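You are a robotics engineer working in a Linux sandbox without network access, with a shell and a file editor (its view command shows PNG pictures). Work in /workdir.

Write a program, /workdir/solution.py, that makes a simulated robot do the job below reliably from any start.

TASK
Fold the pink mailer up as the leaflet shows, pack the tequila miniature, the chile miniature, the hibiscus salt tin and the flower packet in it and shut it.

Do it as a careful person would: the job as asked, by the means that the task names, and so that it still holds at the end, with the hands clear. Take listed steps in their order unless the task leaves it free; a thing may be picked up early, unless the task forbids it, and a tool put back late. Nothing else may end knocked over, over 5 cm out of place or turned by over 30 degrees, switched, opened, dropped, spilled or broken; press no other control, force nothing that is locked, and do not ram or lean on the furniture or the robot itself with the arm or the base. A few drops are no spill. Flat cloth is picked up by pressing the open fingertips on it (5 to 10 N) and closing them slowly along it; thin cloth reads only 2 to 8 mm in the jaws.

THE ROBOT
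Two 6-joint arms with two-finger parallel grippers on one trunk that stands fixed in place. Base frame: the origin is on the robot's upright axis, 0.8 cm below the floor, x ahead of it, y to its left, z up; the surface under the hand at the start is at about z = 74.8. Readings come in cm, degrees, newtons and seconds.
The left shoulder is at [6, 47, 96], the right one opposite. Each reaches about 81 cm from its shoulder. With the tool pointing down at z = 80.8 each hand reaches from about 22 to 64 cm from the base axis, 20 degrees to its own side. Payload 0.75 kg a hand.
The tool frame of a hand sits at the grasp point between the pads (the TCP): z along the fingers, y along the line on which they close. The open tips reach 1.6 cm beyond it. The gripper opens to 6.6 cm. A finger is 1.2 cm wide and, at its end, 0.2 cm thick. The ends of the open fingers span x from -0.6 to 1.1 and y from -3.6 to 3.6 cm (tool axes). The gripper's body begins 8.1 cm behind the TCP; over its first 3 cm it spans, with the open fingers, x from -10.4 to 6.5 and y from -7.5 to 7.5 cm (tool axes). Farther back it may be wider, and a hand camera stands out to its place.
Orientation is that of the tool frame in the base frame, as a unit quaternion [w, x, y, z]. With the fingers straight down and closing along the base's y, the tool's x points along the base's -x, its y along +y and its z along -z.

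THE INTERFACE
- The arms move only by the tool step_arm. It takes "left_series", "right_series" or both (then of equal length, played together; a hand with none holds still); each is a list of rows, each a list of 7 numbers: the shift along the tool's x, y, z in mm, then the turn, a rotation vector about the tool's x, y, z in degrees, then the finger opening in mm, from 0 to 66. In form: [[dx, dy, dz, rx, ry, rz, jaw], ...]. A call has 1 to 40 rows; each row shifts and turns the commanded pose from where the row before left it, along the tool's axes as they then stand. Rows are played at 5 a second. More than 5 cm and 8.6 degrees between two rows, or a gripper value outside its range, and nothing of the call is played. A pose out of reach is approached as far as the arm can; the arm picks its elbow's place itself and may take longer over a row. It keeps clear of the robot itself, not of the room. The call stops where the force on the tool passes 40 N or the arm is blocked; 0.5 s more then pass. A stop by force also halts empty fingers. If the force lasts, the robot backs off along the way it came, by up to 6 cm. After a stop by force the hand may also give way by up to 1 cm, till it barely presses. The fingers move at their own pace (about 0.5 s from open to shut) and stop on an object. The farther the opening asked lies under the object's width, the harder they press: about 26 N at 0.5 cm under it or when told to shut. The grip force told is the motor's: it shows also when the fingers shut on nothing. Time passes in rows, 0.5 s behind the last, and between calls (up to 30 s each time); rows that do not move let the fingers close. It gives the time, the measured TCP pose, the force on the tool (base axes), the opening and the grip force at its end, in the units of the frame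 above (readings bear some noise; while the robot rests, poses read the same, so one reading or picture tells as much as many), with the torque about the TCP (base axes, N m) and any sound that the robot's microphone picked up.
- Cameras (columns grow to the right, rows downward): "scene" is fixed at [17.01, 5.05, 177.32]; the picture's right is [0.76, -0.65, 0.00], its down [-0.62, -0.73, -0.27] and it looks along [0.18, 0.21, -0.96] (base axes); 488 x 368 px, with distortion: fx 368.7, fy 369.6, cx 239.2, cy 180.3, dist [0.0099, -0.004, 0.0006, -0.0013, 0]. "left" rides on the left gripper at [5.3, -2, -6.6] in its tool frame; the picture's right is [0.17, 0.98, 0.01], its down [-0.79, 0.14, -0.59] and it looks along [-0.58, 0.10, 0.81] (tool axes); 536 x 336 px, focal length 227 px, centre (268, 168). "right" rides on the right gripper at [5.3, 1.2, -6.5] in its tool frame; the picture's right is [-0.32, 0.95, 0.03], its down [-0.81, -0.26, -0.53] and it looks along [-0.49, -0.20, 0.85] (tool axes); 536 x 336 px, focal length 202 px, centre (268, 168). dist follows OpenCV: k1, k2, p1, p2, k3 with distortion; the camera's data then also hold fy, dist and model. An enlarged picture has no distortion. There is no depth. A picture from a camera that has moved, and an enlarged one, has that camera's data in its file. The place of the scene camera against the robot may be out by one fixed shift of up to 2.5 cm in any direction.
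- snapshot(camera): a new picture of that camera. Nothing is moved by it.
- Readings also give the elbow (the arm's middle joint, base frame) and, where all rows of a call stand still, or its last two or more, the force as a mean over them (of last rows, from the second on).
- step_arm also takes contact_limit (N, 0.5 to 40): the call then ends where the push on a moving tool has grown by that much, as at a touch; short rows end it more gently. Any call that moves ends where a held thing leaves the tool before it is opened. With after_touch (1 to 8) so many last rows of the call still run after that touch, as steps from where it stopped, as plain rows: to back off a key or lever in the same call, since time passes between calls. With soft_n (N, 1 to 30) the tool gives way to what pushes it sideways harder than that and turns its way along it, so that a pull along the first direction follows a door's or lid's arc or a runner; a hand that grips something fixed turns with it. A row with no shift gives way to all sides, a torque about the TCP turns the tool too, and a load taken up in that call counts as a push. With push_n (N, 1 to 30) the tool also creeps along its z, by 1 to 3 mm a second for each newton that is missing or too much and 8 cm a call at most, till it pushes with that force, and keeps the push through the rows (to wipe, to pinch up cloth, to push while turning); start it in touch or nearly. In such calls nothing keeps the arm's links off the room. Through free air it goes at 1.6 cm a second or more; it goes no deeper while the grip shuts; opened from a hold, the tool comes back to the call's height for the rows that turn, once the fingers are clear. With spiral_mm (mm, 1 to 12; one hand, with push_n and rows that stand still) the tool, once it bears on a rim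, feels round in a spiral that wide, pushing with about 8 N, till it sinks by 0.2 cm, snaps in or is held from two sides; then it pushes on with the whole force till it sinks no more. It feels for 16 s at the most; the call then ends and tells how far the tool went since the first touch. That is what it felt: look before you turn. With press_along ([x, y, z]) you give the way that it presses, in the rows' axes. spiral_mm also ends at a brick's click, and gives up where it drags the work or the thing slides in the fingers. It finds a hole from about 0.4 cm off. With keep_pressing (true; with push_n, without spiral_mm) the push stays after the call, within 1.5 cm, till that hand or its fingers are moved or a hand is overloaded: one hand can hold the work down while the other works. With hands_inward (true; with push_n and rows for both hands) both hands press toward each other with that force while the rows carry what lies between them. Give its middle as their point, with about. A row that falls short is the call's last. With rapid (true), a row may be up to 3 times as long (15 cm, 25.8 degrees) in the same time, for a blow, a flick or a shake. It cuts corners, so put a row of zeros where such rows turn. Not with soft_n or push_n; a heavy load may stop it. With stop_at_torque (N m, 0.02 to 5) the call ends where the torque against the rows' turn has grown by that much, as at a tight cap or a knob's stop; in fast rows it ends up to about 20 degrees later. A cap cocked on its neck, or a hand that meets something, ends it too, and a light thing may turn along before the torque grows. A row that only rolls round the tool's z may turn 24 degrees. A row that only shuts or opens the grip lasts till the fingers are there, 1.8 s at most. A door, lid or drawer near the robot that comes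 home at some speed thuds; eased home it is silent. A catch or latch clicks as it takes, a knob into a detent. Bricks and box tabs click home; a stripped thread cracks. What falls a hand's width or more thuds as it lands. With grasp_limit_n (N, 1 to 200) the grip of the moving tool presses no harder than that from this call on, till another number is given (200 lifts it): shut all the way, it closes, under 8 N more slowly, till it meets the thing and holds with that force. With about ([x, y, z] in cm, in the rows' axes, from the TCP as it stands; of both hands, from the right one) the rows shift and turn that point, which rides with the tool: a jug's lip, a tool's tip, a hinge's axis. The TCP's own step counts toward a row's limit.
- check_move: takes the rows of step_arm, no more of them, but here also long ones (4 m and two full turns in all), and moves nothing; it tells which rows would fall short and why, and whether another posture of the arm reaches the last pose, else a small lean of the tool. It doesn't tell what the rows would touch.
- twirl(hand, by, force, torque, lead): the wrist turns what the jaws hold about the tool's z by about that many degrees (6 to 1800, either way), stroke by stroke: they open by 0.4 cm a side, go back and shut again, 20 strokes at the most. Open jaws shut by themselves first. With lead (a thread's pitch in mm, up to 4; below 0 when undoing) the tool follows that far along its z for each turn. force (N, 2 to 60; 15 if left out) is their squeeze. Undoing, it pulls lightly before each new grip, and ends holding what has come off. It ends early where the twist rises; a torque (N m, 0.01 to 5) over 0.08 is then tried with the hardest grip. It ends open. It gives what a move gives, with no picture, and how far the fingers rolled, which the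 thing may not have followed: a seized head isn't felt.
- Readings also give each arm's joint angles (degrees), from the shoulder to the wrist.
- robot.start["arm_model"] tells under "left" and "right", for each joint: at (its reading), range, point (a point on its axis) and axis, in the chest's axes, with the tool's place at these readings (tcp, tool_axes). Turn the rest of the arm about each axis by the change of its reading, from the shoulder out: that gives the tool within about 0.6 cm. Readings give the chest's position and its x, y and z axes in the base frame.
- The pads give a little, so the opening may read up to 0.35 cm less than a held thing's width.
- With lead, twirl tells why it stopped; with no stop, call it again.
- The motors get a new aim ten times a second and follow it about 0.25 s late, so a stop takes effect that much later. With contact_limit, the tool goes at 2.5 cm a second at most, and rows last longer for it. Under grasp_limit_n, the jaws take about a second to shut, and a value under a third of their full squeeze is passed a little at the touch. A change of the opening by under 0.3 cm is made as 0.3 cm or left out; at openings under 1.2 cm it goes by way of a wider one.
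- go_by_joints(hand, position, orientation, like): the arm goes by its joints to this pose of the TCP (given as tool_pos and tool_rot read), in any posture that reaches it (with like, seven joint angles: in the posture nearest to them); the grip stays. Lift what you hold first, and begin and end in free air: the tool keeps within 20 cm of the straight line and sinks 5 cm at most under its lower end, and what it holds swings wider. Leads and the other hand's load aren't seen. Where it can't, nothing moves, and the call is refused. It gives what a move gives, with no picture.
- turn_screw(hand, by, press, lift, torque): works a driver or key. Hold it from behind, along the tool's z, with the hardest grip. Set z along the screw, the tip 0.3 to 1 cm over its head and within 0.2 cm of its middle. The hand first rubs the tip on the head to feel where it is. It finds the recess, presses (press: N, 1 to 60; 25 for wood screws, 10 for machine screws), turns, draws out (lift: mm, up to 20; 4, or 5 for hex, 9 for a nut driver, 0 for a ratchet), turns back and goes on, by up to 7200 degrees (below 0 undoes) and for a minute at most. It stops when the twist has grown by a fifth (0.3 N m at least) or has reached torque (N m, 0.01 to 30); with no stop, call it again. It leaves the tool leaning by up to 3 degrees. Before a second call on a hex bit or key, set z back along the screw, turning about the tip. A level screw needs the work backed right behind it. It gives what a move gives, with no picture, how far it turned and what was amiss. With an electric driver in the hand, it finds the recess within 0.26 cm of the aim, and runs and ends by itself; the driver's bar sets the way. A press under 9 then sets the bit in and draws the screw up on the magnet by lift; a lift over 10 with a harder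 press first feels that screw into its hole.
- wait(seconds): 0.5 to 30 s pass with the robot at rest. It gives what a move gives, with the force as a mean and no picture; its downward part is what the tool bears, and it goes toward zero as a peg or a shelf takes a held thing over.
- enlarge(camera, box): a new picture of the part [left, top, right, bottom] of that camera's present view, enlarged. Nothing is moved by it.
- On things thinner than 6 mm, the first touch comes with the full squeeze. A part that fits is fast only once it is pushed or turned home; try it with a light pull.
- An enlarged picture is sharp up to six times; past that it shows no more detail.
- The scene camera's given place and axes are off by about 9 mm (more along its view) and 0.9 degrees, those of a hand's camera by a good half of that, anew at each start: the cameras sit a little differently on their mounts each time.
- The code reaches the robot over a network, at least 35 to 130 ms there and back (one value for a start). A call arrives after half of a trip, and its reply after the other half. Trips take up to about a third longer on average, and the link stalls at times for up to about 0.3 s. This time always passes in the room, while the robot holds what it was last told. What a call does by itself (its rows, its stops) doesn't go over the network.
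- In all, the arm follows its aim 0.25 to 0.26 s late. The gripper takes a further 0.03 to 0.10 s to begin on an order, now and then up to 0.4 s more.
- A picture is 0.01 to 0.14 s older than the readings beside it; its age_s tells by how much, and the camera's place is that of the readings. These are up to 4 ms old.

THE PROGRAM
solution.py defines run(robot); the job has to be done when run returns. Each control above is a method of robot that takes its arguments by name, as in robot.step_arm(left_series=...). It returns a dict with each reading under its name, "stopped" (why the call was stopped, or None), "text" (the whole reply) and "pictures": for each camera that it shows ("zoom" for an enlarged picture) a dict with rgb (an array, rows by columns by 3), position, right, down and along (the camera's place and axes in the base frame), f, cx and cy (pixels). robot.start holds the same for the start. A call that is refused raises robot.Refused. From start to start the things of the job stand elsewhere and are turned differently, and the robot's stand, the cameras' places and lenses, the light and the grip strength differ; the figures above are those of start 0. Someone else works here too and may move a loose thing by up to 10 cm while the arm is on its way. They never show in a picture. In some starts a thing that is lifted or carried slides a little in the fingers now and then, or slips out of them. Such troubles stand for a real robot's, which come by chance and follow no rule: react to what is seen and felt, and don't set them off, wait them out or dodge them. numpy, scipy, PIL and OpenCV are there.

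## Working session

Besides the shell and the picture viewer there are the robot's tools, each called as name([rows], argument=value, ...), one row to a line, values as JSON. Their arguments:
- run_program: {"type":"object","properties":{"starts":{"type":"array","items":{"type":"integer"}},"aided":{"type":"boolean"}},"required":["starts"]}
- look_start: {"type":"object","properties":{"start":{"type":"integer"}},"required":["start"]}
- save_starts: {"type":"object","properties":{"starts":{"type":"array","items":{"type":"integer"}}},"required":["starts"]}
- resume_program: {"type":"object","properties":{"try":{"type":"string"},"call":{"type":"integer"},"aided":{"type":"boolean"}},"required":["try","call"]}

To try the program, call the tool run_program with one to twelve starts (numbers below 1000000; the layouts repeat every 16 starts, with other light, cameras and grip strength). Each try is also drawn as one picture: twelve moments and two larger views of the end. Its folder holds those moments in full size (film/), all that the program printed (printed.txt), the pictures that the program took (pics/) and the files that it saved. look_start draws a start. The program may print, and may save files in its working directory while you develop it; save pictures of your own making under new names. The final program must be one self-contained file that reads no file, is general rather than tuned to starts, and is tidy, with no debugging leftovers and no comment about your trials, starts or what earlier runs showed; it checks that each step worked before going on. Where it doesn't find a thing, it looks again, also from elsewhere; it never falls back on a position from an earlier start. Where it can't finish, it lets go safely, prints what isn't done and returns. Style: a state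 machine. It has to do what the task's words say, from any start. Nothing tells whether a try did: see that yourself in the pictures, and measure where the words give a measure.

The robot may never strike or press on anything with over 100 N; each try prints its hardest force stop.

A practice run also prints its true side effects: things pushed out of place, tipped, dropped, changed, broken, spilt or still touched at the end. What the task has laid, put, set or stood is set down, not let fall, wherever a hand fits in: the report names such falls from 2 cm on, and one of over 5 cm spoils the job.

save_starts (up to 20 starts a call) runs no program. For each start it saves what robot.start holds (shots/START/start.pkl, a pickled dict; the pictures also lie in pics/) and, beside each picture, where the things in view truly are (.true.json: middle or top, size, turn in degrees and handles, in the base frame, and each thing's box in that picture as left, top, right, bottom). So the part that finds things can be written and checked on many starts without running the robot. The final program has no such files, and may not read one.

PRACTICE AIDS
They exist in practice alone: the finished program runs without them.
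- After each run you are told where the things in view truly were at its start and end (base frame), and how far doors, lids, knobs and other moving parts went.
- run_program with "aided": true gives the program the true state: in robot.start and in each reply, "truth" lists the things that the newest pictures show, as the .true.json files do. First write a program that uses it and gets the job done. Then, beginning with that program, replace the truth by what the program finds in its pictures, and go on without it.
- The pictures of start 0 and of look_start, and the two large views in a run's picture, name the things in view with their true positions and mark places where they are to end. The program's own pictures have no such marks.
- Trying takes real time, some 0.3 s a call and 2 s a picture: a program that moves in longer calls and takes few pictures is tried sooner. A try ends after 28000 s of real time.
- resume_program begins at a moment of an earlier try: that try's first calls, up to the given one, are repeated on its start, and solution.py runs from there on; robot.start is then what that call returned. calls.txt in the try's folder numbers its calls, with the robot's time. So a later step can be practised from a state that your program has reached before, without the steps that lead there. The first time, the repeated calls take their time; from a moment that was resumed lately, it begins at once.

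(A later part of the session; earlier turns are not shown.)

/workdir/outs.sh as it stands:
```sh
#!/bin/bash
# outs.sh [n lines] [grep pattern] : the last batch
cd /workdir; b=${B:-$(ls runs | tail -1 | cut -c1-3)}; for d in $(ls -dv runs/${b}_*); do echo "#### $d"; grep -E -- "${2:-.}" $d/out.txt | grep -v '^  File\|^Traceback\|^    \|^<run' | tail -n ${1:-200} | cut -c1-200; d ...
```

```bash
cd /workdir && cat src/50_job.py
```

```text
# ---------------------------------------------------------------- the job

ROUGH_LEVEL = 74.6    # of the work, until the cameras have measured it


class Job(Porter):
    """The state machine: each state does one step, checks it and names the next."""

    def __init__(self, robot):
        super().__init__(robot)
        self.items, self.room, self.rng = things(), Room(), np.random.default_rng(0)
        self.tone = {}            # of the table, by camera
        self.locked = []          # creases that the tabs hold square
        self.worker = self.right  # the hand whose side is being folded
        self.on_its_way = None    # the item being packed, and how the box looked without it

    def choose_spots(self):
        """Where the mailer lies while its front and back walls are raised, while its sides are folded, and while it is packed."""
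        end = self.room.right + 34 * sin(self.room.turn)
        self.wall_spot, self.side_spot, self.pack_spot = (
            flat_pose(x, y, self.table + CARD, yaw) for x, y, yaw in ((35, 8, -12), (35, np.clip(end + 35.5, 8.5, 12.5), -90), (38, 6, -90)))

    def blank_way(self):
        """Poses of the flat blank on its way to its spot, between the trunk and the leaflet."""
        middle, end, way = pose(5.5 * Y), self.wall_spot, []
        for T in glide(self.box.place @ middle, end @ middle, yaw_between(self.box.place, end), 25)[1:]:
            T = T @ inv(middle)
            T = shifted(T, max(0, 10 - apply(T, RIM)[:, 0].min()) * X)
            way.append(max((shifted(T, -back * X) for back in np.arange(0, 6, 0.25)), key=lambda S: min(1, self.room.distances(apply(S, RIM)).min())))
        return way

    def busy_points(self):
        """Points of the table that the mailer or the hands will pass over."""
        A, B = self.wall_spot, self.side_spot
        flaps = RIM[abs(RIM[:, 1]) < 7]
        points = [apply(T, RIM[::2]) for T in self.blank_way()] + [apply(T, flaps) for T in glide(A, B, yaw_between(A, B))]
        points.append(apply(A, lattice((-3, 0, 3), (-15, -13, 31, 33), 0).reshape(-1, 3)))
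        points.append(apply(B, lattice(np.r_[-33:-22:2, 23:34:2], (-5, -2.5, 0, 2), 0).reshape(-1, 3)))
        return np.vstack(points) - CARD * Z

    def haul(self, arm, way, lift=0, press=0):
        G = inv(self.box.place) @ arm.aim
        self.move(arm, *[shifted(T, lift * Z) @ G for T in way], step=1.2, turn=4, push=-press * Z)
        self.box = self.box.moved(way[-1])
        self.look(slack=2)

    def raise_edge(self, arm, panel, edge, height, bend, *scoop):
        """Scoop a panel until its edge stays so high that a fingertip fits under it."""
        crease, length, azimuth, roll, angle, force, lift = scoop
        for elevation, jaw, more in ((82, 3, 0), (85, 3, 1), (80, 0, 1), (88, 3, 2), (82, 3, 3), (None, 0, 0)):
            if self.box.point(panel, *edge)[2] > height:
                return
            if elevation:
                self.scoop(arm, crease, length, (azimuth, elevation, roll), jaw, angle, force + more, lift)
                self.look(bend)
        raise Trouble('the %s does not come up' % panel)

    def expect(self, low, high, *names):
        for name in names:
            if not low <= self.box.angles[name] <= high:
                raise Trouble('the %s stands at %.0f degrees' % (name, self.box.angles[name]))

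    # -------- getting ready

    def calibrate(self):
        """Find the blank and use it to calibrate both arms and all three cameras."""
        self.play({arm: arm.swing(REST[arm.hand]) for arm in self.arms})
        scene = self.picture('scene')
        blank, shots = search_blank(scene, camera_pose(scene), ROUGH_LEVEL), []
        for arm in self.arms:
            self.box, self.table = Mailer(blank), blank[2, 3] - CARD
            own = self.study_blank(arm)
            shots += own
            blank = calibrate_arms(self.arms, shots, blank)
            self.tone[arm.hand] = table_tone([view[2:4] for view in sightings(own, blank, False)])
        self.box, self.table, self.scene_fix = Mailer(blank), blank[2, 3] - CARD, pose()
        scene = self.scene_picture(apply(blank, 1.1 * RIM))
        self.tone['scene'] = table_tone([(scene, inv(camera_pose(scene)) @ search_blank(scene, camera_pose(scene), blank[2, 3], blank))])
        self.scene_fix = calibrate_camera(scene, self.figure(), self.tone['scene'], self.box)
        return 'explore'

    def explore(self):
        views = self.look_round()
        self.room = map_room(views, self.box)
        note('room', self.room.turn, self.room.near, self.room.right, self.room.left, self.room.low[2, 0], self.room.high[2, 0])
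        self.choose_spots()
        self.locate(views)
        self.look()
        return 'clear'

    def clear(self):
        """Set aside the items that lie where the mailer will be folded, or that would be hard to take later."""
        self.locate()
        busy = self.busy_points()
        for item in sorted(self.items, key=lambda item: -item.place[0, 3]):
            if item.distances(busy).min() < 1.1 or self.room_to_pack(item, item.place) < 0.5:
                self.set_aside(item, busy)
                return 'clear'
        return 'place'

    def leave_slot(self):
        """Rock the left fingertips out of the slot while the right hand holds the blank down beside it."""
        left, right = self.arms
        self.relax(left)
        T = left.aim
        if left.opening < 0.7 and not right.duty:
            holds = [(x, y, 0, azimuth - heading(self.box.place[:3, 0]), elevation, 0, 3)
                     for x in range(-5, 8) for y in (-4.5, -3, -1) for azimuth in (35, 55, 75) for elevation in (55, 42)]
            x, y, _, *attitude, jaw = max(holds, key=lambda key: 9 * min(4.6, self.ease(right, self.place_of(right, key)))
                                          - norm((self.place_of(right, key) - T)[:2, 3]))
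            note('  hold', x, y, attitude, self.ease(right, self.place_of(right, (x, y, 0, *attitude, jaw))))
            self.hold(right, x, y, attitude, 22, jaw)
        away = np.sign((right.aim @ pose(-11 * Z) - T)[:3, 3] @ T[:3, 0])
        for _ in range(3):
            self.grip(left, 0)
            self.move(left, *[shifted(T, up * Z) @ pose(R=rot(Y * away * lean)) for up, lean in ((0.3, 22), (0.6, 0), (1, 22), (1.6, 10))], turn=4)
            self.grip(left, 1.3)
            note('  out', left.opening, self.tip_of(left))
            if left.opening > 0.9:
                break
        else:
            raise Trouble('the fingertips stick in the slot')
        self.park(left)
        if right.duty:
            self.let_go(right)

    def place(self):
        """Slide the blank to its spot by the fingertips, spread in one of its slots."""
        left, right = self.arms
        end, way = self.wall_spot, self.blank_way()
        if right.duty:
            self.let_go(right)
        if close(self.box.place, end, 1.2, 4):
            return 'lift_lid'

        def reach(key):
            G = inv(self.box.place) @ self.place_of(left, key)
            q, count, ease = left.solve(shifted(self.box.place @ G, 2 * Z)), 0, 1
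            for T in [] if q is None else way:
                q, miss = left.chain.ik(T @ G, q)
                gaps = self.gaps(left, q, 0)
                room = min(gaps['room'].min() / 5, gaps['own arm'].min() / 5, (q[2] - 25) / 40, (160 - abs(q[5])) / 30)
                if miss > 0.05 or room < 0.1:
                    break
                count, ease = count + 1, min(ease, room)
            return count, ease

        self.park(right)
        x, y, _, *attitude, _ = key = max(((x, y, 0, 0, 90, roll, 0) for x in (9.2, -9.2) for y in (3.1, -3.1) for roll in (90, -90)), key=reach)
        note('slot', key, reach(key))
        way = way[:max(1, reach(key)[0])]
        self.go(left, (x, y, 2, *attitude, 0))
        start, drift = self.box.place, 0
        for aside in (0, 0, -0.1, 0.1, -0.2, 0.2, 0, -0.3, 0.3):
            self.look()
            if not close(self.box.place, start, 2.5, 8):
                self.park(left)
                return 'clear'
            at = (x + aside - drift, y)
            self.trace(left, (*at, 0.9, *attitude, 0), (*at, 0.4, *attitude, 0), step=0.4)
            self.settle(left)
            self.trace(left, *[(*at, z, *attitude, 0, 0, 0, -force) for z, force in ((0.2, 0), (-0.15, 2), (-0.15, 5))], step=0.3)
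            self.grip(left, 1.3)
            note('  tap', left.opening, self.tip_of(left))
            if left.opening < 0.7:
                break
            drift += 0.6 * (self.tip_of(left)[0] - x - aside)
            self.let_go(left, 1)
        else:
            raise Trouble('the fingertips miss the slot')
        for leg in np.array_split(way, math.ceil(len(way) / 8)) + [way[-1:]]:
            if left.opening < 0.7 and not close(self.box.place, way[-1], 0.5, 1.5):
                self.haul(left, leg, press=2)
                note('  hauled', left.opening, self.tip_of(left))
        self.leave_slot()
        self.look()
        return 'place'

    # -------- front and back walls

    def raise_tuck_flap(self):
        self.raise_edge(self.left, 'tuck flap', (0, 29.2), 1.2, {'lid': 7}, (-1, 11.98), 17.22, 270, 90, 35, 11, 0)

    def lift_lid(self):
        if not self.right.duty:
            self.hold(self.right, 2, -1, (85, 55, 0))
        self.look()
        self.raise_tuck_flap()
        self.let_go(self.right)
        return 'front_wall'

    @staticmethod
    def front_key(angle, force=0, press=0):
        return (*behind((0, -5.9), 90, 6.18, 4.8, angle, 69, 0.6), 90, np.interp(angle, (70, 135), (50, 32)), 0, 6,
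                0, force * sin(angle), force * cos(angle) - press)

    def front_wall(self):
        """Bend the front wall well past upright and keep it there, which also holds the blank."""
        left, right = self.arms
        self.go(right, (3, -14, 4, 90, 80, 90, 3))
        if not left.duty:
            self.hold(left, -2, -0.5, (285, 48, 0), 22, brace=5)
        self.look()
        self.raise_edge(right, 'front wall', (3, -12.08), 1.5, {'front wall': 20}, (3, -5.9), 6.18, 90, 90, 55, 16, 4)
        rest = self.box.angles['front wall']
        keys = np.array([self.front_key(a, min(4, (a - rest) / 6)) for a in span(max(rest, 19), 135, 10)])
        self.go(right, offset(keys[0], 0, -1.2, 1))
        self.trace(right, offset(keys[0], 0, -1.2, 0), *keys, self.front_key(136, 5, 9))
        self.look(held={'front wall': 135})
        self.let_go(left)
        self.trace(left, (-1, 4, 6, 285, 48, 0, 6))
        self.trace(right, self.front_key(136, 5, 9), self.front_key(148, 6, 9), step=0.3)
        self.look({'front wall': 143, 'left front ear': -5, 'right front ear': -5})
        self.expect(115, 180, 'front wall')
        right.stay()
        return 'back_wall'

    def back_wall(self):
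        """Swing the lid over by its end, then bend the back wall well past upright."""
        left, right = self.arms

        def far(angle, radius=None):
            radius = radius or np.interp(angle, (0, 8, 20), (22.2, 21.8, 21))
            return 0, 5.9 + radius * cos(angle), 0.1 + radius * sin(angle), 265, np.interp(angle, (0, 12, 90, 180), (50, 25, 25, 55)), 90, 0

        def near(angle, force=0):
            return (0, 5.9 + 8.6 * cos(angle), 8.6 * sin(angle), 265, np.interp(angle, (50, 90, 160), (20, 25, 55)), 90, 0,
                    0, -force * sin(angle), force * cos(angle))

        if self.box.angles['back wall'] < 28:
            self.raise_tuck_flap()
            self.go(left, (0, 30.8, 3, 265, 55, 90, 0))
            self.look()
            self.trace(left, far(0, 24.2), far(0))
            self.trace(left, *[far(a) for a in span(0, 115, 4)], *[far(a) for a in span(115, 40, 8)], step=2)
            self.look({'back wall': 39, 'lid': 13})
            self.expect(28, 180, 'back wall')
        rest = self.box.angles['back wall'] - 7
        self.go(left, near(rest))
        self.trace(left, *[near(a, min(2.5, (a - rest) / 20)) for a in span(rest, 120)])
        self.trace(left, *[near(a, 3) for a in span(120, 138)], near(139, 5), step=0.6)
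        self.wait(20)
        self.trace(left, *[near(a) for a in span(139, 70)])
        self.look({'back wall': 82, 'lid': -3})
        self.expect(68, 110, 'back wall')
        self.trace(right, *[self.front_key(a) for a in span(148, 65, 12)])
        right.duty = None
        self.look({'front wall': 86, 'left front ear': 0, 'right front ear': 0})
        self.park()
        return 'turn'

    def turn(self):
        """Take the mailer by its front wall to where both hands reach its sides."""
        left = self.left
        end = self.side_spot
        self.look()
        if close(self.box.place, end, 1.5, 5):
            return 'front_ear'
        _, y, z = self.box.point('front wall', 0, -9, -CARD / 2)
        self.pinch(left, self.place_of(left, (3, y, z, 90, self.box.angles['front wall'], -90, 0)), 3)
        self.look()
        for leg in np.array_split(glide(self.box.place, end, yaw_between(self.box.place, end)), 2):
            self.haul(left, leg, lift=0.1)
        self.unpinch(left)
        return 'turn'

    # -------- ears and side walls: first the right ones, then the left ones, while the other hand holds the mailer

    def names(self, *parts):
        return [self.worker.hand + ' ' + part for part in parts]

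    def fold_ear(self, part, way, azimuths, elevation):
        """Bend an ear well past square, so that it stays inside."""
        name, = self.names(part)
        wall = self.box.point(PANELS[name].parent, 0, 9 * way, -CARD / 2)[1]

        def key(angle, force=0):
            off = np.interp(angle, (0, 60), (0.7, 0.3))
            return (9.5 + 4 * cos(angle) + off * sin(angle), wall - way * (4 * sin(angle) - off * cos(angle)), 3,
                    np.interp(angle, (0, 70, 135), azimuths), elevation, 0, 0, -force * sin(angle), -way * force * cos(angle), 0)

        self.go(self.worker, offset(key(-18), 3, 0, 1))
        self.trace(self.worker, *[key(a, np.clip(a / 60, 0, 2)) for a in span(-18, 138, 12)])
        self.wait(15)
        self.trace(self.worker, key(138), key(110), offset(key(80), 3.5, 0, 0))
        self.look({name: 88})
        self.expect(60, 120, name)

    def steady(self):
        """Have the idle hand hold the mailer: the right one by the finished side, the left one by the back wall.

        That is held leaning out a little, or the side wall's top would land on it."""
        left, right = self.arms
        if self.worker is right and not left.duty:
            self.pinch(left, self.place_of(left, (7.5, 7, 4.2, 181.3, 32, 2.4, 0)), 6)
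            self.trace(left, (7.5, 6.2, 4.2, 181.3, 32, 2.4, 0, 0, 0, -8))
            left.stay()
            self.look(held={'back wall': 88.5})
        if self.worker is left and not right.duty:
            self.anchor(right, self.side_key(9.5, 3))
            if left.duty:
                self.unpinch(left)
                self.trace(left, (19, 5.9, 10, 180, 32, 0, 3))
< truncated lines 306-352 >
            self.look({outer: 33, top: 25, inner: 25})
            self.expect(20, 90, outer)
            self.trace(arm, under(52), key(14, 7.8, 60, -35), finger=-1)
        else:
            self.go(arm, key(18, 7.8, 60, -35), -1)
        over_top = [key(x, z, 76, -85, 6.6, force) for x, z, force in ((8.6, 7.1, 0), (8.1, 6.4, 7), (8.1, 5.9, 13), (8.1, 5.9, 13))]
        self.trace(arm, key(14, 7.8, 60, -35), key(10, 7.4, 76, -75, 6.6), *over_top, finger=-1, step=0.6)
        note('  iron', self.tip_of(arm, -1), arm.force)
        self.trace(arm, key(8, 7.1, 76, -85, 6.6), key(6, 6.9, 76, jaw=6.6), self.roll_key(0), finger=-1)
        self.look({outer: 90}, {top: 72, inner: 18, **dict.fromkeys(self.names('front ear', 'back ear'), 90)})
        self.expect(75, 100, outer)
        return 'roll_side'

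    def roll_side(self):
        """Squeeze the inner wall against the outer one and draw it down until both tabs click into their slots."""
        arm, key = self.worker, self.side_key
        outer, top, inner = self.names('outer wall', 'wall top', 'inner wall')
        self.trace(arm, *[self.roll_key(a) for a in span(0, 72)], finger=-1)
        self.heard = ''
        for squeeze in (7, 5, 9, 4) * 2:
            self.trace(arm, *[self.roll_key(a) for a in span(72, 90)], finger=-1)
            self.grip(arm, 0)
            note('  wall', arm.opening, self.tip_of(arm))
            if arm.opening < 0.4 or self.tip_of(arm)[2] > 3.5:
                raise Trouble('the fingers have missed the ' + inner)
            if arm.opening > 1.3:
                self.trace(arm, key(9.6, 1.8), key(9.8, 1.8, 80), key(9.6, 1.8))
                note('  tilt', arm.opening, self.tip_of(arm))
            shut = arm.opening < 1.3
            if shut:
                self.grip(arm, 0, grasp_limit_n=squeeze)
                self.trace(arm, key(9.6, 1.3, force=6), key(9.6, 0.8, force=7 + squeeze), step=0.1)
                note('  drag', arm.opening, self.tip_of(arm))
            self.relax(arm)
            self.grip(arm, 2.6, grasp_limit_n=200)
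            if self.heard.count('click') > 1:
                break
        if not shut:
            raise Trouble('the %s does not go down' % inner)
        self.trace(arm, key(9.5, 2, jaw=3), key(9.5, 8, jaw=3))
        self.look({outer: 90}, {top: 86, inner: 93, 'front wall': 89, 'back wall': 90})
        self.expect(78, 102, outer)
        self.trace(arm, key(9.3, 8), key(9.3, 6.6))
        self.settle(arm)
        self.trace(arm, key(9.3, 6.3, force=3), key(9.3, 6.1, force=8), key(9.3, 6.1, force=8), key(9.3, 6.1, force=15))
        self.let_go(arm, 3)
        note('  clicks', self.heard.count('click'))
        if self.heard.count('click') < 2:
            self.look({outer: 90, inner: 93})
            if abs(self.box.point(inner, arm.side * 22.7, 0)[0] * arm.side - 9.5) > 1:
                raise Trouble('the tabs of the %s are not home' % inner)
        self.locked += [name for name in OPEN_BOX if not name.startswith(self.other(arm).hand)]
        self.box = self.box.bent({name: OPEN_BOX[name] for name in self.locked})
        self.worker = self.left
        return 'front_ear' if arm is self.right else 'shift_box'

    def shift_box(self):
        self.steady()
        self.park(self.left)
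        self.right.duty = None
        self.haul(self.right, [self.pack_spot], lift=0.1)
        self.unpinch(self.right)
        self.park()
        self.look()
        return 'pack'

    # -------- packing

    def claim_fallen(self):
        """An item that was lost on its way is in the box if the inside of that has changed since it was picked up."""
        if self.on_its_way:
            self.park()
            (item, before), self.on_its_way = self.on_its_way, None
            changed = INSIDE[norm(self.contents() - before, axis=1) > 0.15]
            note('changed', len(changed))
            if len(changed) > 40:
                item.place, item.loose, item.stack = self.box.place @ pose(changed.mean(0)), False, np.sign(changed[:, 0].mean())

    def pack(self):
        """Each hand stacks the items of its side in its half of the box."""
        self.claim_fallen()
        self.locate()
        item = next((item for item in self.items if item.stack is None), None)
        if item is None:
            self.park()
            self.look()
            return 'wings'
        arm = self.arm_for(item)
        self.park(self.other(arm))
        room, G = self.best_grasp(arm, item, item.place, PACKING_LEANS)
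        note('pack', item.name, untwist(item.place)[[0, 1, 5]], room)
        if room < 0.3:
            self.set_aside(item, apply(self.box.place, lattice(np.arange(-16, 17, 2), np.arange(-16, 17, 2), -CARD).reshape(-1, 3)))
        else:
            self.put_in(arm, item, G)
            self.on_its_way = None
        self.look()
        return 'pack'

    def put_in(self, arm, item, G):
        """Lay the item on the hand's stack; if it slides too far in the fingers to clear the walls, lay it back instead."""
        def at(x, y, z):
            return self.box.place @ flat_pose(arm.side * x, y, z, yaw)

        level = sum(other.HEIGHT for other in self.items if other.stack == arm.side)
        yaw = 90 - heading(G[:3, 0])
        G = self.take_up(arm, item, G)
        way_over = self.ferry(arm, item, G, at(17.5, -3, -CARD), [at(16, -3, 5), at(13, -3, 7.2), at(4, -2, 7.2)])
        way_in = arm.line([at(3.1, -0.8, 6.6) @ G, at(3.1, 0.1, level + 0.8) @ G], step=1.2, after=way_over[-1:])
        start, before = item.place, self.print_in_hand(arm, G)
        self.on_its_way = item, self.contents()
        for rows, passed in ((way_over, way_over), (way_in, way_over + way_in)):
            self.carry(arm, item, rows)
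            if self.slide(arm, G, before) + item.length / 2 > 4.8:
                return self.lay_on_table(arm, item, G, passed[::-1], start)
        self.set_down(arm, item, G, at(3.1, 0.1, level), arm.opening + 0.7)
        item.stack = arm.side
        self.move(arm, shifted(arm.aim, self.box.place[:3, :3] @ (0, -2, 9 - level)))

    # -------- the lid

    def wings(self):
        """Twist both wings square and lower the lid until they are inside the walls."""
        def grip(arm, lid, wing):
            name = arm.hand + ' lid wing'
            return self.on_panel(arm, name, {'lid': lid, name: wing}, (12.3, 19.2, -0.15), (-sin(12), -cos(12), 0), (cos(12), -sin(12), 0))

        def check_grips():
            note('  wings', [arm.opening for arm in self.arms])
            if min(arm.opening for arm in self.arms) < 0.08:
                raise Trouble('a wing is not between the fingers')

        lid, names = self.box.angles['lid'], [hand + ' lid wing' for hand in HANDS]
        rest = {arm: self.box.angles[name] for arm, name in zip(self.arms, names)}
        if lid > 35 and min(rest.values()) > 80:
            return 'tuck'
        for arm in self.arms:
            self.travel(arm, grip(arm, lid, rest[arm]) @ pose(-5 * Z), 4)
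        self.play({arm: arm.line([grip(arm, lid, rest[arm])]) for arm in self.arms})
        self.play({arm: [(arm.goal, 0, FREE)] * 2 for arm in self.arms})
        check_grips()
        self.look()
        marks = {arm: [*np.linspace((lid, rest[arm]), (10, 94), 17), *np.linspace((14, 94), (46, 94), 9), (48, 90)] for arm in self.arms}
        self.play({arm: arm.line([grip(arm, *mark) for mark in marks[arm]], 0, 3, 8, push=-1.5 * Z) for arm in self.arms})
        check_grips()
        self.look(held={'lid': 48, **dict.fromkeys(names, 90)})
        return 'tuck'

    def leave_wing(self, arm):
        if arm.jaw == 0 and arm.opening > 0.08:
            self.unpinch(arm, 1.3, 3.5)
            self.move(arm, shifted(arm.aim, self.box.place[:3, :3] @ (8 * arm.side, 0, 3)))

    def hold_hinge(self):
        """The right hand holds the box down by the lid's hinge."""
        def key(z, force=0):
            return 3.5, 5, z, 180, 50, 0, 0, -0.1 * force, -0.2 * force, -force

        if not self.right.duty:
            self.go(self.right, key(9))
            self.trace(self.right, key(7.2))
            self.settle(self.right)
            self.trace(self.right, key(6.6, 3), key(6.5, 7), key(6.5, 13))
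            self.right.stay()
            self.look()

    def tuck(self):
        """Crease the tuck flap."""
        left, right = self.arms

        def grip(lid, flap):
            return self.on_panel(left, 'tuck flap', {'lid': lid, 'tuck flap': flap}, (6.6, 26.6, -0.15), -X, Y)

        self.leave_wing(left)
        self.look()
        lid = self.box.angles['lid']
        self.pinch(left, grip(lid, self.box.angles['tuck flap']), 4)
        self.leave_wing(right)
        self.move(left, *[grip(a, 0) for a in span(lid, 66)], step=1.5)
        self.look(held={'lid': 63, 'tuck flap': 4})
        self.hold_hinge()
        self.move(left, *[grip(np.interp(a, (0, 40, 100), (66, 56, 52)), a) for a in span(0, 100)], step=1.5)
        self.wait(10)
        self.grip(left, 1)
        self.move(left, grip(52, 92), grip(52, 75), grip(52, 75) @ pose(-5 * Z))
        self.look({'lid': 54, 'tuck flap': 55})
        self.expect(35, 120, 'tuck flap')
        return 'lead_in'

    def lid_key(self, lid, force, elevation=72, jaw=5.6, out=0):
        """The rear fingertip on the lid."""
        return (*self.box.bent({'lid': lid}).point('lid', 0, 20.4, -0.5 - out), 100, elevation, -90, jaw, 0, 0, -force)

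    def lead_in(self):
        """Pinch the tuck flap to the lid, lead it in behind the front wall and keep the lid from springing up."""
        def key(lid, angle, out, force, jaw, press):
            point = self.box.bent({'lid': lid, 'tuck flap': angle}).point('tuck flap', 0, 27, -0.5 - out)
            return (*point, 100, 55, -90, jaw, 0, -force * cos(lid + angle), -force * sin(lid + angle) - press)

        self.hold_hinge()
        rest = self.box.angles['lid'], self.box.angles['tuck flap']
        marks = [(*rest, 0, 1, 6.4, 0), (55, 113, 0, 5, 6.4, 0), (55, 113, 0, 4, 3.7, 0), (62, 113, 0, 3, 3.7, 4), (69, 108, 0, 2, 3.7, 4)]
        self.go(self.left, key(*rest, 2, 0, 6.4, 0), 1)
        for a, b in zip(marks, marks[1:]):
            self.trace(self.left, *[key(*mark) for mark in np.linspace(a, b, 6)], finger=1, step=0.5)
        self.trace(self.left, self.lid_key(73, 4, 55, 3.7), self.lid_key(76, 4), finger=-1)
        self.look({'tuck flap': 101}, {'lid': 74})
        if not self.tucked_in():
            raise Trouble('the tuck flap is not behind the front wall')
        self.left.stay()
        return 'shut'

    def tucked_in(self):
        """Whether the flap reaches below the front wall's top, bent further than it stays by itself."""
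        return self.box.point('tuck flap', 0, 29.2)[2] < 6 and self.box.angles['tuck flap'] > 82

    def shut(self):
        """Press the lid home, and look at it from the side."""
        left, right = self.arms
        if not self.tucked_in():
            return 'wings'
        self.hold_hinge()
        lid = min(85, self.box.angles['lid'])
        if not left.duty:
            self.go(left, self.lid_key(lid, 0, out=2), -1)
        self.trace(left, *[self.lid_key(a, 4) for a in span(lid + 2, 90, 3)], self.lid_key(90, 8), self.lid_key(91, 15), finger=-1)
        self.wait(10)
        note('  pressed', self.tip_of(left, -1))
        home = self.tip_of(left, -1)[2] < 6.45
        self.let_go(right)
        self.let_go(left, 4)
        self.box = self.box.bent({'lid': 90, 'tuck flap': 90})
        self.park(right)
        self.go(left, (16, -3, 10, 180, 32, 15, 6.6))
        self.look({'lid': 90})
        self.park(left)
        self.expect(79, 130, 'lid')
        if not home:
            raise Trouble('the lid does not go home')
        return 'done'

    # -------- running and recovering

    RETRY_FROM = {'roll_side': 'raise_side', 'tuck': 'wings', 'lead_in': 'shut'}
    BENDS = {'lift_lid': 'lid$', 'front_wall': 'front wall', 'back_wall': 'front wall|back wall|lid$', 'turn': 'front wall',
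             'front_ear': 'front', 'back_ear': 'back', 'raise_side': 'outer|top|inner', 'roll_side': 'outer|top|inner',
             'wings': 'lid', 'tuck': 'lid$|tuck', 'lead_in': 'lid$|tuck', 'shut': 'lid$|tuck'}

    def withdraw(self, arm):
        """Let go of whatever the hand has and take it out of the way."""
        self.relax(arm)
        if arm is self.load:
            self.unload(arm)
        if arm is self.left and arm.jaw > arm.opening + 0.4 and arm.opening < 0.7:
            return self.leave_slot()
        self.grip(arm, 0 if arm.opening < 0.08 else min(6.6, arm.opening + 1.2), grasp_limit_n=200)
        least = min(0.5, self.gaps(arm, arm.goal, arm.jaw)['room'].min())
        for T in (arm.aim @ pose(-5 * Z), arm.aim @ pose(-2.5 * Z), shifted(arm.aim, 4 * Z)):
            q, miss = arm.chain.ik(T, arm.goal)
            if miss < 0.3 and self.gaps(arm, q, arm.jaw)['room'].min() > least - 0.3:
                self.play({arm: arm.swing(q)})
                break

    def recover(self, state, for_good):
        """Get the hands clear, but for one that steadies the mailer, and look at it afresh."""
        for arm in sorted(self.arms, key=lambda arm: not arm.duty):
            if arm.duty and not for_good:
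                self.play({arm: [arm.duty] * 2})
            elif not arm.parked:
                self.withdraw(arm)
        if 'scene' in self.tone:
            creases = [name for name in PANELS if re.search(self.BENDS.get(state, '^$'), name)]
            with contextlib.suppress(Trouble):
                self.look({name: self.box.angles[name] for name in creases}, slack=2)
            self.park(*[arm for arm in self.arms if not arm.duty])
            self.look({name: self.box.angles[name] for name in creases}, slack=2)

    def work(self, state='calibrate'):
        troubles = []
        for _ in range(90):
            try:
                state = getattr(self, state)()
                keep(self, state)
            except Exception as trouble:
                print('%s: %s' % (state, trouble))
                note('TROUBLE', state, trouble if isinstance(trouble, Trouble) else traceback.format_exc())
                troubles.append(state)
                if troubles.count(state) > (9 if state in ('clear', 'pack') else 3):
                    break
                self.try_to_recover(state, False)
                state = self.RETRY_FROM.get(state, state)
            if state == 'done':
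                return
        self.try_to_recover(state, True)
        print('Not done: the step "%s" and those after it.' % state)

    def try_to_recover(self, state, for_good):
        for _ in range(3):
            try:
                return self.recover(state, for_good)
            except Exception as trouble:
                print('recovering: %s' % trouble)
                note('TROUBLE recovering', trouble if isinstance(trouble, Trouble) else traceback.format_exc())


def run(robot):
    Job(robot).work()
```

```bash
cd /workdir && cat src/44_porter.py src/40_hands.py
```

```text
# ---------------------------------------------------------------- carrying the items

PACKING_ROLL = -110    # of either wrist, over the box
PACKING_LEANS = [(12, 0), (7, 0), (12, 6), (12, -6)]
ALL_LEANS = [(lean, cant) for lean in (12, 0, -12, 22, -22, 32, -32) for cant in (0, 8, -8)]
STEPS = vec(1.5, 1.5, 1.8, 15)    # the grid (x, y, height, turn) on which a way for an item is sought
MOVES = np.array([(x, y, 0, turn) for x, y, turn in itertools.product((-1, 0, 1), repeat=3)] + [(0, 0, 1, 0), (0, 0, -1, 0)])


def lookout(G):
    """Where a hand stops to look before it goes down to G."""
    return shifted(G, 3 * Z) @ pose((1.5, 0, -5))


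class Porter(Sight):
    """Picks the items up and sets them down."""

    def arm_for(self, item):
        return self.left if item.place[1, 3] > 5 else self.right

    def leeway(self, arm, q, jaw, item):
        """How much room the arm has, the item aside; what is low and well known counts as four times as far."""
        gaps = self.gaps(arm, q, jaw)
        gaps.pop(item.name, None)
        gaps['table'] = gaps['table'][2 * len(FINGER):]
        gaps['mailer'][2 * len(FINGER):] /= 4
        return min(3, *(gap.min() * (1 if name in ('room', 'own arm', 'hand') else 4) for name, gap in gaps.items()))

    def reaches(self, arm, G, jaw, item):
        """The arm's leeway at G and on its way down to it, less if the wrist is wound the wrong way; -9 out of reach."""
        q, room = arm.solve(lookout(G)), 3
        if q is None:
            return -9
        for T in (lookout(G), shifted(G, 5 * Z), shifted(G, 2.5 * Z), G):
            q, miss = arm.chain.ik(T, q)
            if miss > 0.05 or q[1] > 64 or q[2] < 25 or q[4] < 15 or abs(q[5]) > 160:
                return -9
            room = min(room, self.leeway(arm, q, jaw, item))
        return room * (1 - abs(q[5] - PACKING_ROLL) / 600)

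    def best_grasp(self, arm, item, place, leans):
        return max(((self.reaches(arm, place @ G, 6.6, item) * (1 - 0.04 * i), G) for i, lean in enumerate(leans) for G in item.grasps(*lean)),
                   key=lambda option: option[0])

    def room_to_pack(self, item, place):
        """The leeway for taking the item from there once the box stands open at its spot."""
        now, self.box = self.box, Mailer(self.pack_spot, OPEN_BOX)
        room = self.best_grasp(self.arm_for(item), item, place, PACKING_LEANS[:1])[0]
        self.box = now
        return room

    def space(self, item, place):
        """How far the item would be from everything else."""
        points = apply(place, item.outline + 0.3 * Z)
        return min(self.room.distances(points).min(), 3 * self.box.distances(points).min(),
                   *(other.distances(points).min() for other in self.items if other.loose and other is not item))

    def take_up(self, arm, item, G):
        """Grasp the item at G in its frame; gives the grasp as it came out."""
        self.travel(arm, lookout(item.place @ G), 6.6)
        self.confirm(arm, item, 2.5)
        self.move(arm, shifted(item.place @ G, 2.6 * Z))
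        self.settle(arm)
        self.confirm(arm, item, 0.9)
        self.move(arm, shifted(item.place @ G, 2.3 * Z), item.place @ G, step=0.8)
        self.grip(arm, 0, grasp_limit_n=item.squeeze)
        self.wait(1.5)
        note('  grasp', item.name, arm.opening)
        if abs(arm.opening - item.width + 0.1) > 0.55:
            item.place, item.loose = None, False
            raise Trouble('the %s is not between the fingers' % item.name)
        self.confirm(arm, item, 1.5, reach=1)
        return inv(item.place) @ arm.tip

    def ferry(self, arm, item, G, end, then):
        """Rows that carry the held item to just above end, as low as the way allows, and on through more poses."""
        def room(q):
            return min(self.leeway(arm, q, item.width, item), self.space(item, arm.chain.fk(q) @ inv(G)), (q[4] - 12) / 3)

        def place(node):
            return end @ flat_pose(*(node * STEPS + [0, 0, 1, 0]))

        def offer(cost, node, q, way):
            left = norm([*node[:2], wrap(node[3], 360 / STEPS[3])])
            cost += tolls.get(node, 0)
            heapq.heappush(queue, (cost + 1.5 * left, next(order), cost, node in tolls, node, q, way, left))

        least = min(0.1, room(arm.goal) - 0.3)
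        queue, order, tolls, passed = [], itertools.count(), {}, set()
        offer(0, tuple(np.round(np.r_[(inv(end) @ item.place)[:2, 3], 0, yaw_between(end, item.place)] / STEPS)), arm.goal, [])
        while queue and len(tolls) < 9000:
            _, _, cost, paid, node, q, way, left = heapq.heappop(queue)
            if node not in tolls:
                q, miss = arm.chain.ik(place(node) @ G, q)
                spare = room(q) - 20 * miss
                tolls[node] = 6 * max(0, 2 - spare) ** 2
                if spare < least and way:
                    passed.add(node)
            if not paid:
                offer(cost, node, q, way)
            elif node not in passed:
                passed.add(node)
                if left == 0:
                    way = np.array([*way, node])
                    poses = [shifted(item.place, Z)] + [place(node) for node in (way[1:] + way[:-1]) / 2]
                    return arm.line([T @ G for T in then], step=1.2, after=arm.line([T @ G for T in poses], step=2.2, turn=8))
                for step in MOVES:
                    near = tuple(node + step)
                    if near not in passed and near[2] in (0, 1):
                        offer(cost + norm(step) + near[2], near, q, way + [node])
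        raise Trouble('there is no clear way for the ' + item.name)

    def carry(self, arm, item, rows):
        item.place, item.loose, self.load = None, False, arm
        self.play({arm: rows})

    def set_down(self, arm, item, G, end, jaw):
        self.settle(arm)
        self.move(arm, shifted(end @ G, -0.1 * Z), step=0.3)
        note('  down', arm.opening, untwist(inv(end) @ arm.tip @ inv(G)))
        if self.dropped():
            raise Trouble('the %s has slipped out' % item.name)
        item.place, self.load = end, None
        self.grip(arm, jaw, grasp_limit_n=200)

    def lay_on_table(self, arm, item, G, rows, end):
        """Carry the item by the rows, which end above end, and leave it there."""
        self.carry(arm, item, rows)
        self.set_down(arm, item, G, end, 6.6)
        item.loose = True
        self.move(arm, shifted(arm.aim, 5 * Z))
        self.confirm(arm, item, 2.5)

    def unload(self, arm):
        """Bring an item whose carrying was cut short down to the table, if it is still held."""
        self.load = None
        x, _, z = self.tip_of(arm)
        if arm.opening > 0.8 and not (self.box.holds(arm.aim) and z < 5 and self.box.angles['front wall'] > 45):
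            clear = shifted(arm.aim, self.box.place[:3, 0] * arm.side * max(0, 17 - x) * (z > 5))
            self.move(arm, clear, shifted(clear, (0.3 - z) * Z), step=0.6)

    def free_spot(self, arm, item, G, busy):
        """The nearest pose for the item that is off the busy points and easy to take it from."""
        points = lattice(np.arange(22, 60, 1.5), np.arange(-26, 58, 1.5), self.table).reshape(-1, 3)
        points = points[(self.room.distances(points) > 3.5) & (self.room.inland(points) > 3) & (norm(points - arm.shoulder, axis=1) < 68)]
        points = [p for p in sorted(points, key=lambda p: norm(p - item.place[:3, 3])) if norm(busy - p, axis=1).min() > 3.6]
        for margin, ease in ((3, 1.8), (2.3, 0.9), (1.6, 0.6)):
            for p in points:
                for turn in (0, 30, -30, 60, -60, 90, -90):
                    place = pose(p, rot(Z * turn) @ item.place[:3, :3])
                    if (min(item.distances(busy, place).min(), self.space(item, place)) > margin and self.reaches(arm, place @ G, 6.6, item) > 0.6
                            and self.room_to_pack(item, place) > ease):
                        return place
        raise Trouble('there is no free spot for the ' + item.name)

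    def set_aside(self, item, busy):
        arm = self.arm_for(item)
        self.park(self.other(arm))
        room, G = self.best_grasp(arm, item, item.place, ALL_LEANS)
        note('aside', item.name, untwist(item.place)[[0, 1, 5]], room)
        if room < 0.3:
            return self.rake(arm, item)
        end = self.free_spot(arm, item, G, busy)
        note('  to', untwist(end)[[0, 1, 5]])
        G = self.take_up(arm, item, G)
        self.lay_on_table(arm, item, G, self.ferry(arm, item, G, end, [shifted(end, 0.8 * Z)]), end)

    def rake(self, arm, item):
        """Draw an item that cannot be grasped into the open, with the fingertips pressed on its top."""
        presses = [pose(item.HEIGHT * Z - 0.7 * X, pointing(azimuth, elevation, roll))
                   for elevation in (80, 68, 56) for azimuth in range(0, 360, 45) for roll in (0, 180)]
        G = max(presses, key=lambda G: self.reaches(arm, item.place @ G, 2, item))
        ends = [shifted(item.place, 5 * vec(cos(a), sin(a), 0)) for a in range(0, 360, 30)]
        end = max(ends, key=lambda T: min(self.space(item, T), self.room.inland(T[:3, 3]), self.reaches(arm, T @ G, 2, item))
                  + self.best_grasp(arm, item, T, ALL_LEANS[:3])[0])
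        note('  rake', self.reaches(arm, item.place @ G, 2, item), end[:2, 3])
        if self.reaches(arm, item.place @ G, 2, item) < 0:
            raise Trouble('the %s is out of reach' % item.name)
        self.travel(arm, lookout(item.place @ G), 6.6)
        self.confirm(arm, item, 2.5)
        self.move(arm, shifted(item.place @ G, Z), jaw=2)
        self.settle(arm)
        self.move(arm, item.place @ G, step=0.3, push=-3 * Z)
        self.move(arm, end @ G, step=0.5, push=-4 * Z)
        item.place = end
        self.let_go(arm)
        self.move(arm, lookout(end @ G), jaw=6.6)
        self.confirm(arm, item, 2.5)


# ---------------------------------------------------------------- moving about the mailer

class Hands(Body):
    """Moves in the mailer's frame.

    A key is (x, y, z, azimuth, elevation, roll, opening) and maybe a force to push with.
    It is written for the right hand and mirrored for the left."""

    def other(self, arm):
        return self.left if arm is self.right else self.right

    def gaps(self, arm, q, jaw):
        """The room between each ball of the arm and each kind of obstacle."""
        centres, radii = arm.balls(q, jaw)
        other = self.other(arm)
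        theirs, their_radii = other.balls(other.goal, other.jaw)
        gaps = {'hand': (norm(centres[:, None] - theirs, axis=2) - their_radii).min(1),
                'own arm': np.r_[(norm(centres[:-LIMBS, None] - arm.stem(q), axis=2) - STEM).min(1), np.full(LIMBS, 99)],
                'mailer': self.box.distances(centres).min(0), 'table': centres[:, 2] - self.table}
        gaps['room'] = self.room.distances(centres)
        for item in self.items:
            if item.loose:
                gaps[item.name] = item.distances(centres)
        return {name: gap - radii for name, gap in gaps.items()}

    def clearance(self, arm, q, jaw):
        return min(gap.min() for gap in self.gaps(arm, q, jaw).values())

    def ease(self, arm, T):
        """How far the arm would be from the room and the other arm with its tip at T; -9 out of reach."""
        q = arm.solve(T)
        gaps = {} if q is None else self.gaps(arm, q, 4)
        return min(1.4 * gaps['room'].min(), gaps['hand'].min(), q[2] / 5, q[4] / 3.7) if gaps else -9

    def route(self, arm, q, jaw):
        """Rows to the joint angles q that keep clear of everything known."""
        ends = (arm.goal, q)
        spare = [min(2.5, self.clearance(arm, end, jaw)) - 0.3 for end in ends]

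        def length(way):
            return abs(np.diff(way, axis=0) * [1.2, 1.2, 1, 0.5, 0.5, 0.4]).max(1)

        def lack(way):
            marks = np.r_[0, np.cumsum(length(way) + 1e-6)]
            worst = 0
            for s in np.arange(1, marks[-1], 2.0):
                at = vec(*(np.interp(s, marks, joint) for joint in np.transpose(way)))
                wanted = min(2.5, spare[0] + 0.1 * s, spare[1] + 0.1 * (marks[-1] - s))
                worst = max(worst, wanted - self.clearance(arm, at, jaw), 0.03 * (min(12, abs(q[4]), abs(arm.goal[4])) - abs(at[4])))
                if worst > best[0]:
                    break
            return worst

        def exits(end):
            T = arm.chain.fk(end)
            home = unit((arm.shoulder - T[:3, 3]) * [1, 1, 0])
            tries = [arm.chain.ik(shifted(T, by), end) for by in (5 * Z, -6 * T[:3, 2], 12 * Z, -14 * T[:3, 2], 8 * Z + 10 * home, 22 * Z + 5 * home)]
            return [[]] + [[at] for at, miss in tries if miss < 1]

        middles = [[], [REST[arm.hand]], [np.r_[REST[arm.hand][:5], (arm.goal[5] + q[5]) / 2]],
                   [np.r_[REST[arm.hand][:5], arm.goal[5]], np.r_[REST[arm.hand][:5], q[5]]]]
        outs, ins = exits(arm.goal), exits(q)
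        best = (np.inf, None)
        for way in sorted(([arm.goal] + a + m + b + [q] for a in outs for m in middles for b in ins), key=lambda way: length(way).sum()):
            best = min(best, (lack(way), way), key=lambda pair: pair[0])
            if best[0] == 0:
                break
        if best[0] > 2:
            raise Trouble('the %s hand finds no clear way' % arm.hand)
        rows = []
        for at in best[1][1:]:
            rows = arm.swing(at, jaw, rows)
        return rows + rows[-1:]

    def travel(self, arm, T, jaw=None):
        self.play({arm: self.route(arm, arm.reach(T), arm.jaw if jaw is None else jaw)})

    def park(self, *arms):
        for arm in arms or self.arms:
            if not arm.parked:
                self.play({arm: self.route(arm, np.r_[REST[arm.hand][:5], arm.goal[5]], arm.jaw)})

    def place_of(self, arm, key, finger=0):
        """The tip pose of a key; finger -1 or 1 puts the tip of that finger (by the tool's y) on its point."""
        x, y, z, azimuth, elevation, roll, jaw = key[:7]
        R = pointing(90 + arm.side * (azimuth - 90), elevation, arm.side * roll)
        return self.box.place @ pose((arm.side * x, y, z), R) @ pose(-Y * arm.side * finger * (jaw / 2 + 0.2))

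    def tip_of(self, arm, finger=0):
        """Where a fingertip is, in the axes of the keys."""
        return apply(inv(self.box.place) @ arm.tip, Y * arm.side * finger * (arm.opening / 2 + 0.2)) * [arm.side, 1, 1]

    def go(self, arm, key, finger=0):
        self.travel(arm, self.place_of(arm, key, finger), key[6])

    def rows(self, arm, keys, finger=0, step=1.0):
        keys = np.array([(*key, 0, 0, 0)[:10] for key in keys], float)
        axes = self.box.place[:3, :3] * [arm.side, 1, 1]
        rows = arm.line([self.place_of(arm, keys[0], finger)], keys[0, 6], step, push=axes @ keys[0, 7:])
        for a, b in zip(keys, keys[1:]):
            count = max(1, math.ceil(max(norm(b[:3] - a[:3]) / step, abs(b[3:6] - a[3:6]).max() / 6, abs(b[6] - a[6]) / 0.7)))
            for key in np.linspace(a, b, count + 1)[1:]:
                rows = arm.line([self.place_of(arm, key, finger)], key[6], 3 * step, 8, rows, axes @ key[7:])
        return rows

    def trace(self, arm, *keys, finger=0, step=1.0, **options):
        """Lead a fingertip through keys."""
        self.play({arm: self.rows(arm, keys, finger, step)}, **options)

    def hold(self, arm, x, y, attitude, force=17, jaw=6.0, brace=0):
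        """Press the flat card onto the table with both fingertips, braced against a push from its front."""
        self.go(arm, (x, y, 2, *attitude, jaw))
        self.trace(arm, (x, y, 0.5, *attitude, jaw))
        self.settle(arm)
        pushes = [(0, -2), (0, -4), (0, -4), (0, -4), (0, -force / 2), (0, -force), (-brace, -force)]
        self.trace(arm, *[(x, y, 0.1, *attitude, jaw, 0, *push) for push in pushes], step=0.2)
        arm.stay()

    def let_go(self, arm, up=2.0):
        self.relax(arm)
        self.move(arm, shifted(arm.aim, up * Z))

    def pinch(self, arm, T, jaw):
        """Take card between the fingers, coming along them."""
        self.travel(arm, T @ pose(-5 * Z), jaw)
        self.move(arm, T)
        self.settle(arm)
        self.grip(arm, 0)
        note('  pinch', arm.opening)
        if not 0.08 < arm.opening < 1.3:
            raise Trouble('the %s hand has missed the card' % arm.hand)

    def anchor(self, arm, key, jaw=3):
        """Take a wall and press the mailer onto the table by it."""
        self.pinch(arm, self.place_of(arm, key), jaw)
        self.move(arm, arm.aim, push=-8 * Z)
        arm.stay()

    def unpinch(self, arm, jaw=3, back=5):
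        self.relax(arm)
        self.grip(arm, jaw, grasp_limit_n=200)
        self.move(arm, arm.aim @ pose(-back * Z))

    def on_panel(self, arm, name, angles, point, z, x):
        """A tip pose that rides with a panel, given on the flat blank by its point and its z and x axes."""
        mirror = vec(arm.side, 1, 1)
        z, x = mirror * z, mirror * x
        return self.box.bent(angles).frames[name] @ pose(mirror * point, np.c_[x, np.cross(z, x), z])

    def scoop(self, arm, crease, length, attitude, jaw, angle, force, lift):
        """Bend up a flat panel by pushing on its cut edge with a fingertip, first on the table and then along its arc."""
        azimuth, finger = attitude[0], -np.sign(attitude[2]) * (jaw > 0)
        way = vec(cos(azimuth), sin(azimuth), 0)
        edge = vec(*crease, 0) - length * way

        def key(inward, z, push=0, press=0, lean=0):
            return (*(edge + inward * way + z * Z), *(attitude - lean * Y), jaw, *(push * way - press * Z))

        def arc(a):
            push = np.interp(a, (25, 45), (force, min(force, 12)))
            return key(length * (1 - cos(a)), length * sin(a) - CARD, push * cos(a) + lift * sin(a), push * sin(a) - lift * cos(a), max(0, a - 15) / 3)

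        def tip():
            p = self.tip_of(arm, finger) - edge
            return vec(p @ way, p[2])

        self.go(arm, key(-0.6, 2), finger)
        inward = -0.55
        for _ in range(3):
            self.trace(arm, key(inward, 0.4), finger=finger)
            self.settle(arm)
            for depth in (-0.3, -0.45, -0.6):
                self.trace(arm, key(inward, depth), finger=finger, step=0.2)
                note('  land', tip())
                if tip()[1] < -0.1 or tip()[0] > -0.25:
                    break
            if tip()[0] < -0.25:
                break
            inward -= tip()[0] + 0.6
        for ease in (0, 0.1, 0.2, 0.3):
            self.trace(arm, key(0, depth + ease, 5 + 8 * ease, 2), finger=finger)
            note('  edge', tip())
            if tip()[0] > -0.15:
                break
        self.trace(arm, key(0, depth, 5, 7), finger=finger)
        note('  seat', tip())
        arm.ground = np.clip(tip()[1] + CARD, 0, 0.2)
        rise = [arc(a) for a in np.linspace(0, angle, 10)[1:]]
        self.trace(arm, key(0, depth, force, 4), *rise, finger=finger, step=length / 36)
        note('  up', tip(), norm(tip() - [length, 0]) - length)
        self.trace(arm, rise[-1][:7], key(0, length * sin(angle) - 1, lean=6), key(-1.5, 3), finger=finger)


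def behind(crease, azimuth, length, radius, angle, face=0, lift=0.3):
    """Where a fingertip is that pushes a panel, creased on the table, toward azimuth.

    Up to the slope of the finger's face the panel's edge rests on that face; from there on the tip touches."""
    way, steep = vec(cos(azimuth), sin(azimuth), 0), max(angle, face)

    def out(a):
        return sin(a) * Z - cos(a) * way

    return vec(*crease, -CARD / 2) + length * out(angle) - (length - radius) * out(steep) + lift * out(steep - 90)


def offset(key, *by):
    return np.r_[np.add(key[:3], by), key[3:]]
```

```bash
cd /workdir && B=099 ./outs.sh 20 "TROUBLE|changed"; grep -n -B12 -A14 "TROUBLE" runs/099_start259/out.txt | cut -c1-170 | head -80
```

```text
#### runs/099_start248
TROUBLE pack the hibiscus salt tin is not where it was
#### runs/099_start249
TROUBLE pack the tequila miniature is not where it was
TROUBLE pack the tequila miniature is not where it was
#### runs/099_start250
TROUBLE clear the chile miniature is not where it was
TROUBLE clear the chile miniature is not where it was
TROUBLE place stopped in row 11 (left hand): the force on the tool passed its limit at 40 N (the readings are from after the stop); the commanded pose is now the measured one
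TROUBLE pack the flower packet is not between the fingers
#### runs/099_start251
TROUBLE place stopped in row 1 (left hand): the force on the tool passed its limit at 40 N (the readings are from after the stop); the commanded pose is now the measured one
TROUBLE recovering a pose is out of reach
TROUBLE place stopped in row 7 (left hand): the force on the tool passed its limit at 40 N (the readings are from after the stop); the commanded pose is now the measured one
#### runs/099_start252
#### runs/099_start253
TROUBLE pack the flower packet is not where it was
TROUBLE pack the flower packet is not where it was
#### runs/099_start254
#### runs/099_start255
#### runs/099_start256
TROUBLE place stopped in row 5 (left hand): the force on the tool passed its limit at 40 N (the readings are from after the stop); the commanded pose is now the measured one
TROUBLE pack the flower packet is not where it was
#### runs/099_start257
#### runs/099_start258
TROUBLE lift_lid stopped in row 16 (right hand): the force on the tool passed its limit at 40 N (the readings are from after the stop); the commanded pose is now the measured one
#### runs/099_start259
TROUBLE pack stopped in row 7 (left hand): the held thing left the tool; the commanded pose is now the measured one
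changed 5
19:59
132-  confirm chi 0.82 [-0.1  0.3  2. ]
133-  slide 0.0 0.62
134-  slide 0.0 0.65
135-  down 4.14 [ 0.12  0.23  0.07  0.35 -0.09  0.3 ]
136-[467] pack:  | [-0. -0.  0.] 0.77 | err -0.13 -0.08 -0.0 
137-=== pack at call 467, 791s, cpu 74
138-pack hibiscus salt tin [28.9 49.   0. ] 2.81
139-  confirm hib 0.86 [-0.1 -0.2  0. ]
140-  confirm hib 0.69 [ 0.1 -0.1  0. ]
141-  grasp hibiscus salt tin 4.84
142-  confirm hib 0.65 [ 0.  -0.1  0. ]
143-   >> 481 stopped in row 7 (left hand): the held thing left the tool; the commanded pose is now the measured one
144:TROUBLE pack stopped in row 7 (left hand): the held thing left the tool; the commanded pose is now the measured one
145-[488] recover:  | [-0.  0.  0.] 0.75 | err -0.16 -0.07 -0.0 
146-[492] recover:  | [-0.  0.  0.] 0.75 | err -0.19 -0.05 -0.0 
147-changed 5
148-locate [('hib', 0.85, array([29.1, 45.2]))]
149-pack hibiscus salt tin [29.1 45.2  0. ] 2.77
150-  confirm hib 0.87 [ 0.1 -0.2  0. ]
151-  confirm hib 0.7 [0.1 0.  0. ]
152-  grasp hibiscus salt tin 4.86
153-  confirm hib 0.65 [-0.3  0.   0. ]
154-  slide 0.0 0.74
155-  slide 0.0 0.73
156-  down 4.86 [-0.31 -0.03 -0.17 -0.19  0.4   0.36]
157-[539] pack:  | [ 0.1 -0.   0.1] 0.78 | err -0.10 -0.07 +0.1 
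158-=== pack at call 539, 890s, cpu 79
```

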